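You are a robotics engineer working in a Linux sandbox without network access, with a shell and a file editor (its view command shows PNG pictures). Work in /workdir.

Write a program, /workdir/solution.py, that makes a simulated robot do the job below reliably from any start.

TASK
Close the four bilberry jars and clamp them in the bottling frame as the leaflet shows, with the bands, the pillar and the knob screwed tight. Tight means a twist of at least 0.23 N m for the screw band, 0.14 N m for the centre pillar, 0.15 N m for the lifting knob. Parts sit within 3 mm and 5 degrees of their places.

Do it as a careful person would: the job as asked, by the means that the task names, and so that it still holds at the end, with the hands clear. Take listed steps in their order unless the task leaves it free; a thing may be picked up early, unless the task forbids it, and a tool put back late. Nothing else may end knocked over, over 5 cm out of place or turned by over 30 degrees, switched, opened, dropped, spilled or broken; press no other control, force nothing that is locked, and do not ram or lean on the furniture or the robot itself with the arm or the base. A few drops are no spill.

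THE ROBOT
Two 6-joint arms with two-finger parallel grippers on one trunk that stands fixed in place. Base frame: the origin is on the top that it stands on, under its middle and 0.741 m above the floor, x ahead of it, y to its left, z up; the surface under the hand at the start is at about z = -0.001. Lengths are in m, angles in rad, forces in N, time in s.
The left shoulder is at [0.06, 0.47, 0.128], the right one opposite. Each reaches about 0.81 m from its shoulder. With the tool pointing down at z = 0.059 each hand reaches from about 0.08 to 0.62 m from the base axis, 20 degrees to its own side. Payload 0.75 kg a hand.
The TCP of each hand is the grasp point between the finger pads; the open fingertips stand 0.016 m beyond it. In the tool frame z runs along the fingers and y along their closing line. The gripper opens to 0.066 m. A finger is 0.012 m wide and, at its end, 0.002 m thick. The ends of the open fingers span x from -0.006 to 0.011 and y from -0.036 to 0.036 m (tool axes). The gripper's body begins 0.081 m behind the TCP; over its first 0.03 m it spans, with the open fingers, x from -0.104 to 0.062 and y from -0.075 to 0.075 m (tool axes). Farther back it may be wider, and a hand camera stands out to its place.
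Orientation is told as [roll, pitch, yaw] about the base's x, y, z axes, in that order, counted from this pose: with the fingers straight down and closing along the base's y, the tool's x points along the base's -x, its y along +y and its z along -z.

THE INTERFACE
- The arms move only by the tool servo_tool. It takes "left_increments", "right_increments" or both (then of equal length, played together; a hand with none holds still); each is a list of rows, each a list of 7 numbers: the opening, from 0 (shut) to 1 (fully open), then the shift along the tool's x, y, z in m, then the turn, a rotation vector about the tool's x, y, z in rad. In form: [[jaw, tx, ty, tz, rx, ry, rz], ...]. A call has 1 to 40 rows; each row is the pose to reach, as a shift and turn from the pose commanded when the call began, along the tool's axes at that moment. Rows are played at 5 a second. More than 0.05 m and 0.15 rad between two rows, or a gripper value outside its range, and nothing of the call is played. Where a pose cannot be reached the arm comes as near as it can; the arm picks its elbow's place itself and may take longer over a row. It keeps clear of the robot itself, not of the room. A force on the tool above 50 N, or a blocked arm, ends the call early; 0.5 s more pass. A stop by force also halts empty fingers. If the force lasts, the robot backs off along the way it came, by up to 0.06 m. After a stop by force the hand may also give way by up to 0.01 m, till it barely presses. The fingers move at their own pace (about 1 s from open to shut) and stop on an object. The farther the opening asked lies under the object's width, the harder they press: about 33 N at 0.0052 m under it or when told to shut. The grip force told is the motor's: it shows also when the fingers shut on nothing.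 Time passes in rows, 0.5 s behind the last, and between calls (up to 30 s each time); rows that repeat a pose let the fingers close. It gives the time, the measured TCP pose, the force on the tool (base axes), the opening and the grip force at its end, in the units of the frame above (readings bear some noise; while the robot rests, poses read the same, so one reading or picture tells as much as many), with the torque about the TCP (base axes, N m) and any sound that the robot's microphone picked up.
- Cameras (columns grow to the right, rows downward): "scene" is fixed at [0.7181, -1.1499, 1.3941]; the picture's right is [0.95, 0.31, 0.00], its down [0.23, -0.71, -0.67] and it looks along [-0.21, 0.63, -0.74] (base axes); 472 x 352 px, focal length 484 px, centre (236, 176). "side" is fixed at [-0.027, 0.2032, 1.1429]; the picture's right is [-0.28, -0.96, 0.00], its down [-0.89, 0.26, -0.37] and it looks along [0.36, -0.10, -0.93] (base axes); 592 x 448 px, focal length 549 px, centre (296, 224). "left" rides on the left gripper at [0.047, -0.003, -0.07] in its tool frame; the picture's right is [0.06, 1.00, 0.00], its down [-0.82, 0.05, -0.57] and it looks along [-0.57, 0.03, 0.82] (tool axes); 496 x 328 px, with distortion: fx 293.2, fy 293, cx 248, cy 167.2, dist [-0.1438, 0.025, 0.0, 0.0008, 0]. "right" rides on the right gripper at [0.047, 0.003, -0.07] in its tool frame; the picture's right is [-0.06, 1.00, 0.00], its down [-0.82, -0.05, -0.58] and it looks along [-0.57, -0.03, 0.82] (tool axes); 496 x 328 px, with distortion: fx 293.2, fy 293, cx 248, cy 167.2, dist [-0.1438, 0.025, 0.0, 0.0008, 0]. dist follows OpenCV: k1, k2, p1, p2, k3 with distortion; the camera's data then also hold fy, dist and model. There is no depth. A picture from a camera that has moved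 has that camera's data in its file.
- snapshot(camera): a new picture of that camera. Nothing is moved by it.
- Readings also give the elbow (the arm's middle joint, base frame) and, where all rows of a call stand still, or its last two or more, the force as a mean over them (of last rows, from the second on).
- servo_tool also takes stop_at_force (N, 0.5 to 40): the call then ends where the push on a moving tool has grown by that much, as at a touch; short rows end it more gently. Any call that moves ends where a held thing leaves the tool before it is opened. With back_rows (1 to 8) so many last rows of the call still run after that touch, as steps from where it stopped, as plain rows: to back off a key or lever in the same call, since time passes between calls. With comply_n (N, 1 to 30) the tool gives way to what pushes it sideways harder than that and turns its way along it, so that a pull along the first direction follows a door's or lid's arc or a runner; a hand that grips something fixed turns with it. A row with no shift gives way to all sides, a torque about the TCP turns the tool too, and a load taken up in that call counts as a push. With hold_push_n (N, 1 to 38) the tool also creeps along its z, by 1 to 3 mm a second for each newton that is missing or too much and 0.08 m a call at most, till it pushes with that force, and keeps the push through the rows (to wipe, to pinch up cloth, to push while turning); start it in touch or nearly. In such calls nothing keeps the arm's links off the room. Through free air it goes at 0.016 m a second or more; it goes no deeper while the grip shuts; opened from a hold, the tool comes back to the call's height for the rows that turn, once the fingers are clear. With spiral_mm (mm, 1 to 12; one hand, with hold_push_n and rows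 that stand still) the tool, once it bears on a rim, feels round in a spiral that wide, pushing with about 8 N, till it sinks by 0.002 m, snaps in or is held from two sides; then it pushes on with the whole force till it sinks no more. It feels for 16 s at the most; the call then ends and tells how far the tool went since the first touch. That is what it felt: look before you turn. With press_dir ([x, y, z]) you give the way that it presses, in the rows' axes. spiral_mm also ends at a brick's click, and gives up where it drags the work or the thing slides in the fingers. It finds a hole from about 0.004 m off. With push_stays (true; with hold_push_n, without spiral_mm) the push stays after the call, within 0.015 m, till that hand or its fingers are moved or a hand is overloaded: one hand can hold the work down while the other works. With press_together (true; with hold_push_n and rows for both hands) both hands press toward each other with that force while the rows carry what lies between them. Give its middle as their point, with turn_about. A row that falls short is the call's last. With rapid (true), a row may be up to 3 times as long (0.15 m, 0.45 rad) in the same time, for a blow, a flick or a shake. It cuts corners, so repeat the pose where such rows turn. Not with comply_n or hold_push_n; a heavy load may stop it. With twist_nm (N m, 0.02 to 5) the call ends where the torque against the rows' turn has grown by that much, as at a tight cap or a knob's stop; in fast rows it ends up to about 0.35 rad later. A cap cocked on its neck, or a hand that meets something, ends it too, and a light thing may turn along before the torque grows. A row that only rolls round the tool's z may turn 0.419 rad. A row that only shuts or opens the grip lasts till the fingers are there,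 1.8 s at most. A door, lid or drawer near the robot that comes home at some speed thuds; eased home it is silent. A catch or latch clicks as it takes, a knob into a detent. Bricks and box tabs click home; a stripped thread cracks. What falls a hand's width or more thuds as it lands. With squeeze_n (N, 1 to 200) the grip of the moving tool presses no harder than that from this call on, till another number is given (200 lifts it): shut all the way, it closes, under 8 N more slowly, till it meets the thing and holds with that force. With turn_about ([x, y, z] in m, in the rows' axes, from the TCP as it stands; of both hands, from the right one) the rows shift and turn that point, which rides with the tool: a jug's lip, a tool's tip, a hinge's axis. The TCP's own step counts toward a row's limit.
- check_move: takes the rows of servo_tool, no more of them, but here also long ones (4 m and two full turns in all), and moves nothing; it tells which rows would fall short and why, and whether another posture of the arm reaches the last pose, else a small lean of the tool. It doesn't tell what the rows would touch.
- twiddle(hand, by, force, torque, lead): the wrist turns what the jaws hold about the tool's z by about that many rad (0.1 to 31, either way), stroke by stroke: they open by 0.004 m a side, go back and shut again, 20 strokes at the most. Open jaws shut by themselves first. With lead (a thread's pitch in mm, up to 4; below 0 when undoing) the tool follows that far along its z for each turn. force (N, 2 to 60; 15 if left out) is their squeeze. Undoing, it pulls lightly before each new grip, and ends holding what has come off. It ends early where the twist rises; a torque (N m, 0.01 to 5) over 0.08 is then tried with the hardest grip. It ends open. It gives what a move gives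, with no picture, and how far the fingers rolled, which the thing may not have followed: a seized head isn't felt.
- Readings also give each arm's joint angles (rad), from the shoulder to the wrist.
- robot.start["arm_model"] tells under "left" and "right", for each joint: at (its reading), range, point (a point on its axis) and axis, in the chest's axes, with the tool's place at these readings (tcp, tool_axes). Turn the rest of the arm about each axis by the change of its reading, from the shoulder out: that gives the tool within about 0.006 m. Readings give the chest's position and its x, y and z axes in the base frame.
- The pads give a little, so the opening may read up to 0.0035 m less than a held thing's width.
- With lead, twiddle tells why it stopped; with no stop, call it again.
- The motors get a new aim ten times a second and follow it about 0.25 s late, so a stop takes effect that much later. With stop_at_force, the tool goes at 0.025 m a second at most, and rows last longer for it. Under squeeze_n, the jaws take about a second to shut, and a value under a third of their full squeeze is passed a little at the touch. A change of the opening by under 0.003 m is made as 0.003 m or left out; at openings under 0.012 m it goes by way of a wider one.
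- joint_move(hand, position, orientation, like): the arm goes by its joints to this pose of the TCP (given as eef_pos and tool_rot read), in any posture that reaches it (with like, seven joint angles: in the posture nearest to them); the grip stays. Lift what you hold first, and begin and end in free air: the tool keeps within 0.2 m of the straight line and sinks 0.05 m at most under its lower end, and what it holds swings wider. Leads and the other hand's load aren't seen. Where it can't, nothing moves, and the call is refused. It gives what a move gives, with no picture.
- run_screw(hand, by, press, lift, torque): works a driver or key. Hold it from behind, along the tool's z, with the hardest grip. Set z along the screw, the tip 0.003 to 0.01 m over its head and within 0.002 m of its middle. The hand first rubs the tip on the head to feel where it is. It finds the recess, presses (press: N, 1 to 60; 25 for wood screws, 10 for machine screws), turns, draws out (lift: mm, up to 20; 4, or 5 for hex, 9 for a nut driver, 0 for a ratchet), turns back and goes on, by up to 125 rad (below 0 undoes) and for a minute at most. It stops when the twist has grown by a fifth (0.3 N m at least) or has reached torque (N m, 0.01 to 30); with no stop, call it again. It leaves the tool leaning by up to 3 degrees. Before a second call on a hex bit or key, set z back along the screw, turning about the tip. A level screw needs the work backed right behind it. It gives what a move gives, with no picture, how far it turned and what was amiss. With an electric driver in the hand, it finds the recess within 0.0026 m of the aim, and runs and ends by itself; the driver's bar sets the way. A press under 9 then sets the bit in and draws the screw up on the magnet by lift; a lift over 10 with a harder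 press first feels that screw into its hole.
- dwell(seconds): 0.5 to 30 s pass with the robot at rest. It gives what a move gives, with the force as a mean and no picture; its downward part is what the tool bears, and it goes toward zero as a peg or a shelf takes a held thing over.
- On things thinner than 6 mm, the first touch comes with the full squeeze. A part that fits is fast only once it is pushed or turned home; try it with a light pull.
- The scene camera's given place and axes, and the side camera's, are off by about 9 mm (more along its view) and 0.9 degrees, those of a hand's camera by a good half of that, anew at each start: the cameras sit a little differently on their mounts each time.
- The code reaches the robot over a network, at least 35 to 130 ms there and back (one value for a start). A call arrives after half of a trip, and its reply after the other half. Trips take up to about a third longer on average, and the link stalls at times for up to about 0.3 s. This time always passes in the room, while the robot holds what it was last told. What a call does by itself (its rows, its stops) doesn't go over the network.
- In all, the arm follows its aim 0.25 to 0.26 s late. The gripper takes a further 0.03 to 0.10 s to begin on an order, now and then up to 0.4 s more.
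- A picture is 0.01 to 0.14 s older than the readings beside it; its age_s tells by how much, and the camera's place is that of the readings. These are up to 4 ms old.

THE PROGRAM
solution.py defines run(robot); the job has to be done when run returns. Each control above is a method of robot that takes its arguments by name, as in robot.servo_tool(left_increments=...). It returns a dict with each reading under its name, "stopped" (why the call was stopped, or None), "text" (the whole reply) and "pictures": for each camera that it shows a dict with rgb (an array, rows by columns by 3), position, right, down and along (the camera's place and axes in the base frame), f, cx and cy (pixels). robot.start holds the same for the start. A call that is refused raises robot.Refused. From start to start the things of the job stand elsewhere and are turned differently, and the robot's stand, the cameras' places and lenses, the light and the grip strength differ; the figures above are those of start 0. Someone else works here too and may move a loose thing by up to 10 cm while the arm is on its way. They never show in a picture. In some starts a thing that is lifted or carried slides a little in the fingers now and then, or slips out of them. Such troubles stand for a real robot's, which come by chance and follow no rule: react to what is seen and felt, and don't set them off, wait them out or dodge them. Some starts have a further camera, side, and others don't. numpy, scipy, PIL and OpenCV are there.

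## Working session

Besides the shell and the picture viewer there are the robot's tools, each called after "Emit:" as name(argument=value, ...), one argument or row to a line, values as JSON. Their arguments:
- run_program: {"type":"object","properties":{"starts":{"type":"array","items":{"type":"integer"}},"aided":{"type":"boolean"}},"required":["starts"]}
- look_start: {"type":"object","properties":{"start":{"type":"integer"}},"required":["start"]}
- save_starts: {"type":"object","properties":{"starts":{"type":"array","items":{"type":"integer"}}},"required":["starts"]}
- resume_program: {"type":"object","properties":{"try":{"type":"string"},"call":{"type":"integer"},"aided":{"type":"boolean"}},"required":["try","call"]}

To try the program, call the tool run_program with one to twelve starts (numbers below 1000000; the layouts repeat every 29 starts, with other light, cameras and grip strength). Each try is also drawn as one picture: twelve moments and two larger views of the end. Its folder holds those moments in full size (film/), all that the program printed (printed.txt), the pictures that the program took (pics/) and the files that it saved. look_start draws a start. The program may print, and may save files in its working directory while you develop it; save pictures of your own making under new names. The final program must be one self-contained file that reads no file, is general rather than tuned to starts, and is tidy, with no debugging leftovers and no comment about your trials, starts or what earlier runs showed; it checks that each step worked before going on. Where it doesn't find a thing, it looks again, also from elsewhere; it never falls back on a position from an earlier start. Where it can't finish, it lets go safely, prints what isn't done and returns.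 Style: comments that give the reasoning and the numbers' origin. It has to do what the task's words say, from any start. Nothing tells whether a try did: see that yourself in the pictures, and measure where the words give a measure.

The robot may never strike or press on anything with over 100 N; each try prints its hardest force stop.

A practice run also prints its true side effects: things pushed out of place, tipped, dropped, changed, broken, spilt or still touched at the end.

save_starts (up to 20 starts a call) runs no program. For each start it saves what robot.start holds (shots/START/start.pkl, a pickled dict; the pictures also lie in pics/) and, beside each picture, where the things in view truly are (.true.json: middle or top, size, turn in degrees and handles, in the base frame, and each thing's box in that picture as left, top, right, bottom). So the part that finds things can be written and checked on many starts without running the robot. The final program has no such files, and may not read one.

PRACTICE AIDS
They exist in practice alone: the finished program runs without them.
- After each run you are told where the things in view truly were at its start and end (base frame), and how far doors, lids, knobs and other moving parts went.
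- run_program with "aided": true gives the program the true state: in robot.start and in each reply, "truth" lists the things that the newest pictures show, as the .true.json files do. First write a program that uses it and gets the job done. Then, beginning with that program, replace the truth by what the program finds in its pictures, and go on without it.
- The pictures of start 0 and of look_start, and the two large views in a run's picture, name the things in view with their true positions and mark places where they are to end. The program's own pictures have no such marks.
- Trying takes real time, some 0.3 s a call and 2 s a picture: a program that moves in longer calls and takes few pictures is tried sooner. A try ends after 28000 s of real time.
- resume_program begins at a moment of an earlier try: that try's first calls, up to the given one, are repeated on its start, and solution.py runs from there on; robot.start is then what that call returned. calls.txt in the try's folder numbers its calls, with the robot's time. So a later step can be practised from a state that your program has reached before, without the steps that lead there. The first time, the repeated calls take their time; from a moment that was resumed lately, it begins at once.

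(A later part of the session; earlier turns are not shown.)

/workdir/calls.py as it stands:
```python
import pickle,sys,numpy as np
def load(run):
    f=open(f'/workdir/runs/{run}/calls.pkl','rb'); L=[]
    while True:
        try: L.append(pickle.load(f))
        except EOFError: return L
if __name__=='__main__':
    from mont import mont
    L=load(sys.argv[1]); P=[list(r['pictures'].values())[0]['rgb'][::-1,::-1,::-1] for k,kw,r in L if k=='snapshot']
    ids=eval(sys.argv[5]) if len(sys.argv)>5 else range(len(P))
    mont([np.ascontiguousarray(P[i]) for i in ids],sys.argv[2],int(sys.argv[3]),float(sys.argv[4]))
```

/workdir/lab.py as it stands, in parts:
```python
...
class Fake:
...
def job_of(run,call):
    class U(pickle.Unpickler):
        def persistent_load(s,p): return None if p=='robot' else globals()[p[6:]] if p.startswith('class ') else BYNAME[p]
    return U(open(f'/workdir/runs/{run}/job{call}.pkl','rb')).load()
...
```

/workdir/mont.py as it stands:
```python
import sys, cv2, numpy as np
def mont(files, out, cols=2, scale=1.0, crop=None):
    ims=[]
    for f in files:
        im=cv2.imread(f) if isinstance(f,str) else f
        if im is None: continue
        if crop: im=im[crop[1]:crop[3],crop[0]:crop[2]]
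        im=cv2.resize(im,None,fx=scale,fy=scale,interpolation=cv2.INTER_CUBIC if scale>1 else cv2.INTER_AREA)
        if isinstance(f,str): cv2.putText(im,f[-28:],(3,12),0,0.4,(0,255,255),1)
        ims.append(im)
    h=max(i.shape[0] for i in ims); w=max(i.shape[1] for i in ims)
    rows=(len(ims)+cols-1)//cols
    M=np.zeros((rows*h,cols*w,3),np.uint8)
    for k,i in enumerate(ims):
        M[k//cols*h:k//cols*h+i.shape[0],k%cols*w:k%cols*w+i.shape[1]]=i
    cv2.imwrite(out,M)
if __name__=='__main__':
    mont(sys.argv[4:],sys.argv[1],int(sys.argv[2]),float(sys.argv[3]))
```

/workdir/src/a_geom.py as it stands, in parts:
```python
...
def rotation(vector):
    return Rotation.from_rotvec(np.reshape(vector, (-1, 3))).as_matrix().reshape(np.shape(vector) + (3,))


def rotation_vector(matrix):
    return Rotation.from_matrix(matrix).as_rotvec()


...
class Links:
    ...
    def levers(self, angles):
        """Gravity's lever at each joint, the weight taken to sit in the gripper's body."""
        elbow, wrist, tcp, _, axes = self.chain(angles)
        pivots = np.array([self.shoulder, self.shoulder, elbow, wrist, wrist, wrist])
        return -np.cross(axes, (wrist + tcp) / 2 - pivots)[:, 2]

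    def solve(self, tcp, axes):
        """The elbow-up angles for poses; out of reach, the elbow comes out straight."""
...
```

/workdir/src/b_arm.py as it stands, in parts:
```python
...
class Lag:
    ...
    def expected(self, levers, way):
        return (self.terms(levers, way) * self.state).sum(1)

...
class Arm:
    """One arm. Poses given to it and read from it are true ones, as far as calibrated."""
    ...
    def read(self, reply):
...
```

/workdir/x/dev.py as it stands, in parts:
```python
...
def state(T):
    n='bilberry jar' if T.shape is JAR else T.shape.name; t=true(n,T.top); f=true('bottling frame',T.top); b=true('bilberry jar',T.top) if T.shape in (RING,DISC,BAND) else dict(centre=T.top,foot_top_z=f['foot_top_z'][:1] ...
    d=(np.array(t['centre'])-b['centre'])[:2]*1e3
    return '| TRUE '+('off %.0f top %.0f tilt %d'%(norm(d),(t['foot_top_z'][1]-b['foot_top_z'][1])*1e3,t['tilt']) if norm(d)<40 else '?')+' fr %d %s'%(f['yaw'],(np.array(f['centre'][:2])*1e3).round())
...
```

View /tmp/m.png

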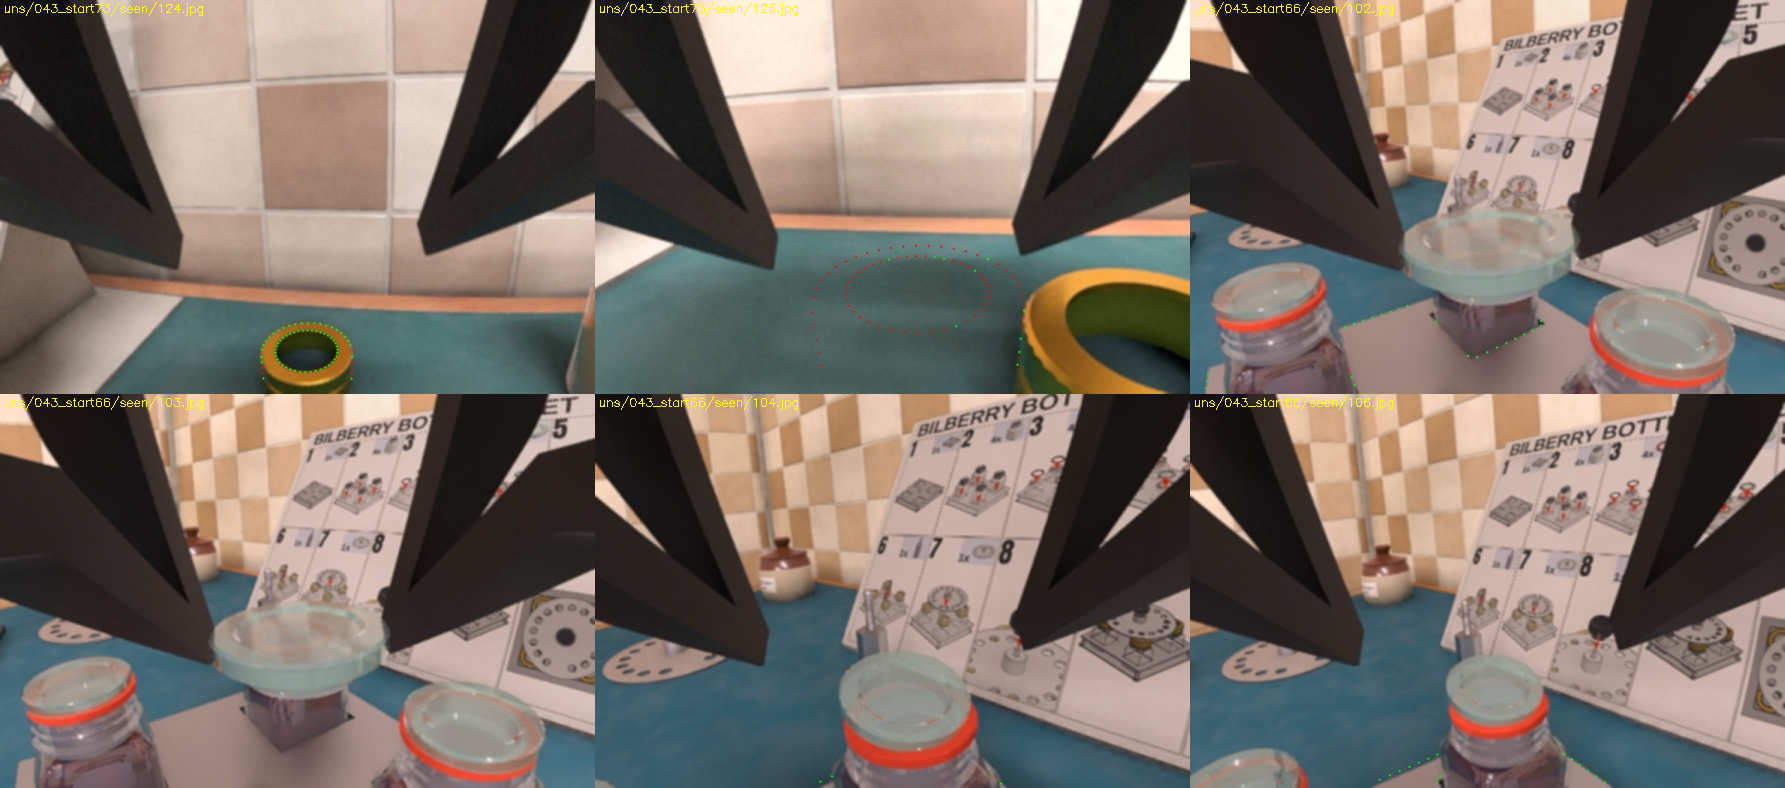

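```bash
cd /workdir && cat > /tmp/a.py <<'E'
from lab import *
np.set_printoptions(precision=3)
L=load('043_start73'); a=Arm(Fake(L[0][2]),'right')
for i in (720,722,724):
    k,kw,r=L[i]; R=np.array(kw['right_increments']); print(i,len(R),R[0],R[-1])
    if 'truth' in r: a.read(r); print(a.force,a.moment,[t['centre'] for t in r['truth'] if t['name']=='screw band' and t['centre'][0]>.6])
for i in (721,723): print([t['centre'] for t in L[i][2]['truth'] if t['name']=='screw band' and t['centre'][0]>.6])
print(L[718][1]); j=job_of('043_start73',717); print(j.arms[1].lag.state.T)
a.read(L[720][2]); p0,R0=a.read_pose; a.read(L[722][2]); print(R0.T@(a.read_pose[0]-p0),rotation_vector(R0.T@a.read_pose[1]))
print(np.array(L[722][1]['right_increments'])[::3])
E
python3 - < /tmp/a.py
```

```text
720 23 [ 1.    -0.004  0.001 -0.004  0.006 -0.017  0.002] [ 1.    -0.399  0.229  0.148 -0.049 -0.782 -0.254]
[1.9 1.1 3.6] [-0.08  0.24 -0.06] []
722 24 [ 1.    -0.012 -0.003  0.007  0.001 -0.006  0.005] [ 1.    -0.006 -0.007  0.118  0.004 -0.01   0.003]
[-15.8  -8.   -1.3] [ 0.15 -0.17  0.02] []
724 2 [ 1.    -0.042 -0.    -0.031 -0.008 -0.067  0.01 ] [ 1.    -0.042 -0.    -0.031 -0.008 -0.067  0.01 ]
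[]
[]
{'hand': 'left', 'position': [0.3328941810521908, 0.16661496389839797, 0.1487576693509409], 'orientation': [0.009869241791694794, 0.007529602018074177, -3.0687853518060466]}
[[ 0.002 -0.008  0.005 -0.002 -0.002  0.009]
 [ 1.     0.873  1.13   1.     1.     1.   ]
 [ 1.055  0.942  0.759  0.445  0.487  0.497]]
[ 0.001 -0.005  0.124] [ 0.002  0.007 -0.   ]
[[ 1.    -0.012 -0.003  0.007  0.001 -0.006  0.005]
 [ 1.    -0.038 -0.007  0.025  0.001 -0.013  0.007]
 [ 1.    -0.052 -0.009  0.037  0.003 -0.015  0.005]
 [ 1.    -0.059 -0.01   0.043  0.003 -0.015  0.004]
 [ 1.    -0.065 -0.011  0.048  0.004 -0.016  0.003]
 [ 1.    -0.078 -0.012  0.034  0.003 -0.058  0.007]
 [ 1.    -0.034 -0.01   0.085  0.005 -0.011  0.003]
 [ 1.    -0.013 -0.008  0.11   0.004 -0.01   0.003]]
```

```bash
cd /workdir && cat > /tmp/a.py <<'E'
from lab import *
np.set_printoptions(precision=3)
L=load('043_start73'); j=job_of('043_start73',717); a=j.arms[1]
for i in (720,722):
    r=L[i][1]['right_increments'][-1]; p,R=a.command; a.command=(p+R@r[1:4],R@rotation(np.array(r[4:]))); a.read(L[i][2])
    lev=a.links.levers(a.angles); print(a.links.solve(*a.command)-a.angles,a.burden,a.lag.expected(lev,0),a.lag.expected(lev,np.ones(6)))
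print([ (t['name'],t['centre']) for t in L[723][2]['truth']][-3:])
E
python3 - < /tmp/a.py; cat runs/043_start73/printed.txt | head; tail -4 runs/043_start73/calls.txt
```

```text
[ 0.007 -0.038  0.037 -0.016 -0.015  0.019] 0 [ 0.002 -0.036 -0.002 -0.002 -0.002  0.009] [ 0.005 -0.014  0.004 -0.001  0.001  0.01 ]
[ 0.003 -0.076  0.091 -0.018 -0.051  0.022] 0 [ 0.002 -0.04  -0.002 -0.002 -0.002  0.009] [ 0.005 -0.016  0.004 -0.001  0.001  0.01 ]
[('keeper plate', [0.463, 0.505, 0.009]), ('screw band', [0.312, 0.048, 0.083]), ('screw band', [0.215, -0.153, 0.008])]
725 1464.8 s servo_tool
726 1466.4 s servo_tool
727 1468.6 s servo_tool
728 1475.2 s servo_tool
```

```bash
cd /workdir && wc -l src/*.py x/*.py && cat mk.sh && cat src/b_arm.py
```

```text
   167 src/a_geom.py
   317 src/b_arm.py
   134 src/c_shapes.py
   182 src/d_view.py
    69 src/e_calib.py
   112 src/f_find.py
   216 src/g_scene.py
   218 src/h_plan.py
   451 src/i_job.py
    16 src/j_run.py
    82 x/base0.py
    79 x/dev.py
    26 x/e1.py
    29 x/e2.py
    20 x/e3.py
    15 x/e4.py
    18 x/e5.py
    86 x/e6.py
    11 x/full.py
    18 x/probe.py
     1 x/r.py
    47 x/vis0.py
  2314 total
#!/bin/bash
cat src/*.py "$@" > solution.py; python3 -m py_compile solution.py; date
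# ----------------------------------------------------------------------------------------
# Moving an arm
# ----------------------------------------------------------------------------------------

OPEN = 0.066  # the gripper's full opening
TIP = 0.016  # the fingertips stand this far beyond the TCP
SHOULDER, ROLL = np.eye(6)[[1, 5]]
STIFFNESS = 250  # of the shoulder, in N m for each rad


def gap_to_trunk(points):
    """The trunk is a tube, 5 cm thick, that leans back by 17 degrees from 9 cm over the origin."""
    return norm(np.cross(points - 0.09 * UP, about_y(-0.3)[:, 2])) - 0.025


class Lag:
    """How far a joint's command has to lie beyond the angle at which it is to rest.

    Gravity pulls each joint below its command and friction holds it back against the way it
    last went; at the stretched shoulder the two ways lie 0.045 rad (25 mm) apart. The first
    guesses below are this kind of arm's; a Kalman filter for each joint rescales them from
    every free move and keeps a drifting rest, which also takes up a load's weight.
    """

    SAG = np.array([0, -0.057, -0.016, 0, 0, 0])  # rad per m of gravity's lever
    PLAY = np.array([0.003, 0.009, 0.008, 0.003, 0.006, 0.003])  # half of friction's band
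    PLAY_PER_LEVER = np.array([0, 0.026, 0, 0, 0, 0])
    SCATTER = 0.004  # of the place where a joint comes to rest

    def __init__(self):
        self.state = np.tile([0.0, 1.0, 1.0], (6, 1))  # rest, factor of SAG, factor of PLAY
        self.spread = np.tile(np.diag([0.002**2, 0.3**2, 0.4**2]), (6, 1, 1))

    def terms(self, levers, way):
        play = self.PLAY + self.PLAY_PER_LEVER * abs(levers)
        return np.stack([np.ones(6), self.SAG * levers, way * play], 1)

    def expected(self, levers, way):
        return (self.terms(levers, way) * self.state).sum(1)

    def loosen(self, by):
        self.spread[:, 0, 0] += np.square(by)

    def learn(self, levers, way, lag, moved):
        self.loosen((self.SAG != 0) * min(0.0005 + 0.01 * abs(moved).max(), 0.002) + 0.0002)
        terms = self.terms(levers, way)
        for j in np.flatnonzero((abs(way) > 0.99) & (moved * way > 0.002)):
            pull = self.spread[j] @ terms[j]
            gain = pull / (terms[j] @ pull + self.SCATTER**2)
            self.state[j] += gain * np.clip(lag[j] - terms[j] @ self.state[j], -0.015, 0.015)
            self.spread[j] -= np.outer(gain, pull)


class Arm:
    """One arm. Poses given to it and read from it are true ones, as far as calibrated."""

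    def __init__(self, robot, name):
        self.robot, self.name = robot, name
        self.links = Links(robot.start["arm_model"][name], np.array(robot.start["chest position"]))
        self.side = np.sign(self.links.shoulder[1])
        # The joints' offsets (6), the foot's shift and turn (6), the camera's shift and turn (6).
        self.errors = np.zeros(18)
        self.lag, self.way = Lag(), np.zeros(6)
        self.opening, self.squeeze = OPEN, None
        self.grip = self.held = None  # how it holds a part, and that part in the tool frame
        self.table_tint = None  # as its camera shows it
        self.read(robot.start)
        self.command = self.read_pose
        self.command_known = False
        picture = robot.start["pictures"][name]
        tcp, axes = self.read_pose
        camera = np.column_stack([picture[axis] for axis in ("right", "down", "along")])
        self.told_mount = axes.T @ (picture["position"] - tcp), rotation(rotation_vector(axes.T @ camera))

    def read(self, reply):
        def value(key):
            return np.array(reply[f"{self.name}_{key}"])

        self.read_pose = value("eef_pos"), Rotation.from_euler("xyz", value("tool_rot")).as_matrix() @ DOWN
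        self.angles = self.links.angles(value("joint angles"))
        self.force, self.moment = value("wrist_force"), value("moment")
        self.width, self.pinch = float(value("gripper_width")), float(value("grasp_force"))

    def true_pose(self, angles, read_pose):
        """The pose reading is finer than the angles, so it is corrected, not replaced."""
        (ideal, real), (ideal_axes, real_axes) = self.links.pose([angles, angles + self.errors[:6]])
        shoulder, tilt = self.links.shoulder, rotation(self.errors[9:12])
        return (shoulder + self.errors[6:9] + tilt @ (read_pose[0] + real - ideal - shoulder),
                tilt @ real_axes @ ideal_axes.T @ read_pose[1])

    @property
    def tcp(self):
        return self.true_pose(self.angles, self.read_pose)[0]

    @property
    def axes(self):
        return self.true_pose(self.angles, self.read_pose)[1]

    @property
    def tool(self):
        return Thing(None, self.tcp, self.axes)

    def mount(self):
        """The camera's place and axes in the tool frame."""
        return self.told_mount[0] + self.errors[12:15], rotation(self.errors[15:]) @ self.told_mount[1]

    def bearing_to(self, point):
        return bearing(point[:2] - self.links.shoulder[:2])

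    def angles_for(self, tcp, axes):
        """The readings at which the tool truly has this pose."""
        shoulder, tilt = self.links.shoulder, rotation(self.errors[9:12])
        return self.links.solve(shoulder + (tcp - shoulder - self.errors[6:9]) @ tilt, tilt.T @ axes) - self.errors[:6]

    def reaches(self, tcp, axes):
        """Whether poses lie inside the joints' ranges, with elbow and wrist not quite straight and
        the axes of forearm and hand 5 cm from the trunk."""
        angles = self.angles_for(tcp, axes)
        inside = ((angles > self.links.low + 0.05) & (angles < self.links.high - 0.05)).all(-1)
        elbow, wrist = self.links.chain(angles)[:2]
        clear = gap_to_trunk(np.array([*np.linspace(elbow, wrist, 6), (wrist + tcp) / 2])).min(0) > 0.05
        return inside & clear & (angles[..., 2] + min(self.errors[2], 0) > 0.15) & (angles[..., 4] > 0.3)

    def within_reach(self, tcp, axes, elbow=0.3):
        """The place drawn toward the shoulder, as far as it takes to keep the elbow this bent."""
        upper, fore, hand = self.links.lengths
        wrist = tcp - hand * axes[..., 2] - self.links.shoulder - self.errors[6:9]
        most = np.sqrt(upper**2 + fore**2 + 2 * upper * fore * np.cos(elbow) - wrist[..., 2] ** 2)
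        return tcp - unit(wrist * [1, 1, 0]) * np.maximum(norm(wrist[..., :2]) - most, 0)[..., None]

    def polar_pose(self, inward, radius, height, lean=0.0, turn=0.0):
        """A pose told from the shoulder; its angles count toward the other arm."""
        angle = -self.side * inward
        place = self.links.shoulder * [1, 1, 0] + [radius * np.cos(angle), radius * np.sin(angle), height]
        return place, tool_axes(angle - self.side * turn, lean)

    def play(self, poses, **options):
        """Commands raw poses as rows. Returns why the robot stopped early, or None."""
        if self.squeeze:
            options["squeeze_n"] = self.squeeze
        for first in range(0, len(poses), 40):
            part = poses[first:first + 40]
            place, axes = self.command
            rows = [[float(np.clip(self.opening / OPEN, 0, 1)), *(axes.T @ (p - place)).tolist(),
                     *rotation_vector(axes.T @ a).tolist()] for p, a in part]
            reply = self.robot.servo_tool(**{f"{self.name}_increments": rows}, **options)
            self.read(reply)
            stopped = reply["stopped"] or ("out of reach" if "out of reach" in reply["text"] else None)
            if stopped:
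                # After a stop the robot commands about the pose that it has reached.
                self.command, self.command_known = self.read_pose, False
                return stopped
            self.command = part[-1]
        return None

    def follow(self, path, free=True, extra=0.0, **options):
        """Goes through joint readings, each commanded ahead by its lag and by `extra`."""
        begin = before = self.angles
        poses, command = [self.command], self.links.solve(*self.command)
        for angles in path:
            self.way = np.clip(self.way + (angles - before) / 0.001, -1, 1)
            before, last = angles, command
            command = angles + self.lag.expected(self.links.levers(angles), self.way) + extra
            command[2] = max(command[2], 0.08)  # a straight elbow could flip over
            # A nearly straight elbow makes the torque of a brisk move read as a large force.
            pace = [0.08, 0.15 * np.sin(np.clip(min(command[2], last[2]), 0.2, 1.5))]
            for step in np.linspace(last, command, int((abs(command - last)[1:3] / pace).max()) + 2)[1:]:
                poses += between(poses[-1], self.links.pose(step), 0.048, 0.145)
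        stopped = self.play(poses[1:] + poses[-1:], **options)
        if free and not stopped:
            self.lag.learn(self.links.levers(self.angles), self.way, command - self.angles, self.angles - begin)
        return stopped

    def nudge(self, changes, **options):
        """Moves the joints by small changes. Whatever lag or push they have now is kept."""
        lag = self.links.solve(*self.command) - self.angles
        return self.follow(self.angles + changes, False, lag - self.lag.expected(self.links.levers(self.angles), self.way),
                           **options)

    def motion_at(self, point):
        """How each joint shifts a point of the tool (given in the tool frame) and turns it."""
        return carried(self.axes @ point) @ self.links.jacobian(self.angles + self.errors[:6])

    def creep(self, point, aim, axes, tilt=0.05):
        """A short, exact move, which brings a point of the tool to `aim`.

        If it can be helped, no joint with much friction turns back, for that would miss by a
        millimetre or two; the wrist makes up for it, and may `tilt` the tool that much.
        """
        weights = np.array([1, 1, 0.5] + [MM / tilt] * 3)
        miss = np.concatenate([aim - self.tool.at(point), rotation_vector(axes @ self.axes.T)])
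        sticky, free = np.array([0, 1, 1, 0, 1, 0]) * self.way, np.array([1e-6, 1, 1, 1, 1, 1])
        onward = lsq_linear(weights[:, None] * self.motion_at(point), weights * miss,
                            (-free * (sticky <= 0), free * (sticky >= 0)), "bvls", 1e-14)
        change = onward.x if norm(onward.fun) < MM else np.linalg.solve(self.motion_at(point), miss)
        rows = int(norm(miss[:3]) / 0.004) + 1
        return self.nudge(np.arange(1, rows + 1)[:, None] / rows * change)

    @property
    def burden(self):
        """The torque with which the shoulder presses the tool down, beyond its friction of 1.3 N m.
        The readings are the joints' torques, told as a force and a moment at the wrist."""
        wrist, axes = self.links.chain(self.angles)[1::3]
        return max(-axes[1] @ (np.cross(wrist - self.links.shoulder, self.force) + self.moment) - 1.3, 0)

    def poise(self, changes=np.zeros((1, 6)), sinking=False):
        """Commands small changes of the joints, counted from the middle of friction's band, where
        a joint neither pushes nor creeps. A `sinking` shoulder's count from the band's lower end,
        and it goes on pressing with up to 1 N m."""
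        levers, way, command = self.links.levers(self.angles), SHOULDER * sinking, self.links.solve(*self.command)
        rest = np.where((self.way != 0) | changes.any(0), self.angles + self.lag.expected(levers, 0), command)
        rest[1] = (command + self.lag.expected(levers, way) - self.lag.expected(levers, self.way))[1]
        rest[1] -= max(self.burden - sinking, 0) / STIFFNESS
        self.way = way
        return self.play([self.links.pose(rest + change) for change in [*changes, changes[-1]]])

    def sway(self, point, offsets, sinking=False):
        """Moves a point of the tool through level offsets from where it is, by the wrist alone.
        Returns by how much the wrist's joints fell short."""
        wrist = offsets * [1, 1, 0] @ np.linalg.inv(self.motion_at(point)[[0, 1, 5], 3:]).T
        expected = self.angles[3:] + wrist[-1]
        self.poise(np.pad(wrist, [(0, 0), (3, 0)]), sinking)
        return expected - self.angles[3:]

    def stir(self, point, aim, radius, rows, sinking=False):
        """Lets a point of the tool spiral in on `aim`, which shakes the wrist free of its friction."""
        spiral = np.linspace(radius, 0, rows)[:, None] * about_z(np.arange(rows) * 0.6 * np.pi)[..., 0]
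        return self.sway(point, aim - self.tool.at(point) + spiral, sinking)

    def centre(self, point, aim, within=0.0005):
        """Brings a point of the tool to where `lower` will take it on to `aim`.

        The joints stick and slip in steps of some 1.5 mm, but a spiral from twice that ends
        within about 0.5 mm; a worse one is done again.
        """
        for attempt in range(8):
            here, descent = self.tool.at(point), self.motion_at(point)[:3, 1]
            start = aim + descent * (here - aim)[2] / descent[2]
            log('    centre', (here - start)[:2] * 1e3)
            if norm(start - here) < within * (1 + attempt / 8):
                break
            self.lag.state[3:, 0] += 0.3 * self.stir(point, start, 0.0028, 8)

    def lower(self, point, height, beyond=0.0):
        """Lowers a point of the tool to a height and gently `beyond` it, or till it bears on something.

        The shoulder alone moves. The other joints rest in their friction, so the way is exact.
        """
        lever = -self.motion_at(point)[2, 1]
        for _ in range(12):
            above = self.tool.at(point)[2] - height
            if above + beyond < 0.0012 or self.burden > 2 * lever:
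                break
            step = np.clip(above, min(beyond, 0.0025), 0.009)
            self.poise(np.linspace(0, step / lever, int(step / 0.003) + 2)[:, None] * SHOULDER, True)
            log('    lower', step * 1e3, (self.tool.at(point)[2] - height) * 1e3, self.burden / lever)

    @property
    def twist(self):
        """The torque with which the wrist screws in, its own friction included."""
        return -self.moment @ self.read_pose[1][:, 2]

    def roll(self, by, step, lead=0.0, **options):
        """Rolls the wrist by `step` a row; the shoulder follows a thread down by `lead` a turn."""
        way = ROLL - SHOULDER * lead / (2 * np.pi) / self.links.jacobian(self.angles)[2, 1]
        command, angles = self.links.solve(*self.command), np.linspace(0, by, int(abs(by) / step) + 2)
        return self.play([self.links.pose(command + angle * way) for angle in [*angles[1:], by]], **options)

    def go(self, poses, **options):
        return self.follow([self.angles_for(*pose) for pose in poses], **options)

    def line(self, tcp, axes, step=0.02, **options):
        """Goes straight to a pose, by `step` in each fifth of a second."""
        return self.go(between((self.tcp, self.axes), (tcp, axes), step, 0.13), **options)

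    def arc(self, start, end):
        """The way between two poses round the shoulder, on which no joint passes its end."""
        places, axes = (np.array(pair) for pair in zip(start, end))
        angles, offsets = self.angles_for(places, axes), places - self.links.shoulder
        polar = np.column_stack([bearing(offsets), norm(offsets[:, :2]), offsets[:, 2]])
        yaws = angles[:, 0] - angles[:, 5]
        tilts = about_z(-yaws) @ axes
        tilting = rotation_vector(tilts[1] @ tilts[0].T)
        length = norm((polar[1] - polar[0]) * [polar[:, 1].max(), 1, 1])
        count = int(max(length / 0.035, (abs(yaws[1] - yaws[0]) + norm(tilting)) / 0.13)) + 1
        poses = []
        for share in np.arange(1, count + 1) / count:
            angle, radius, height = polar[0] + share * (polar[1] - polar[0])
            place = self.links.shoulder + [radius * np.cos(angle), radius * np.sin(angle), height]
            poses.append((place, about_z(yaws[0] + share * (yaws[1] - yaws[0])) @ rotation(share * tilting) @ tilts[0]))
        return poses

    def fix_command(self):
        """Rows count from the commanded pose, which no reading tells; a joint move sets it."""
        place, axes = self.links.pose(self.angles + self.lag.expected(self.links.levers(self.angles), 0))
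        try:
            reply = self.robot.joint_move(hand=self.name, position=place.tolist(),
                                          orientation=Rotation.from_matrix(axes @ DOWN).as_euler("xyz").tolist())
        except self.robot.Refused:
            self.lag.loosen(0.005)
            return
        self.read(reply)
        self.way, self.command_known = np.zeros(6), not reply["stopped"]
        self.command = (place, axes) if self.command_known else self.read_pose

    def set_fingers(self, opening, squeeze=None):
        self.opening, self.squeeze = opening, squeeze or self.squeeze
        self.play([self.command] * 2)


def between(start, end, step, turn):
    """Evenly spaced poses after `start` up to `end`, no farther apart than step and turn."""
    shift, turning = end[0] - start[0], rotation_vector(start[1].T @ end[1])
    count = int(max(norm(shift) / step, norm(turning) / turn)) + 1
    return [(start[0] + s * shift, start[1] @ rotation(s * turning)) for s in np.arange(1, count + 1) / count]
```

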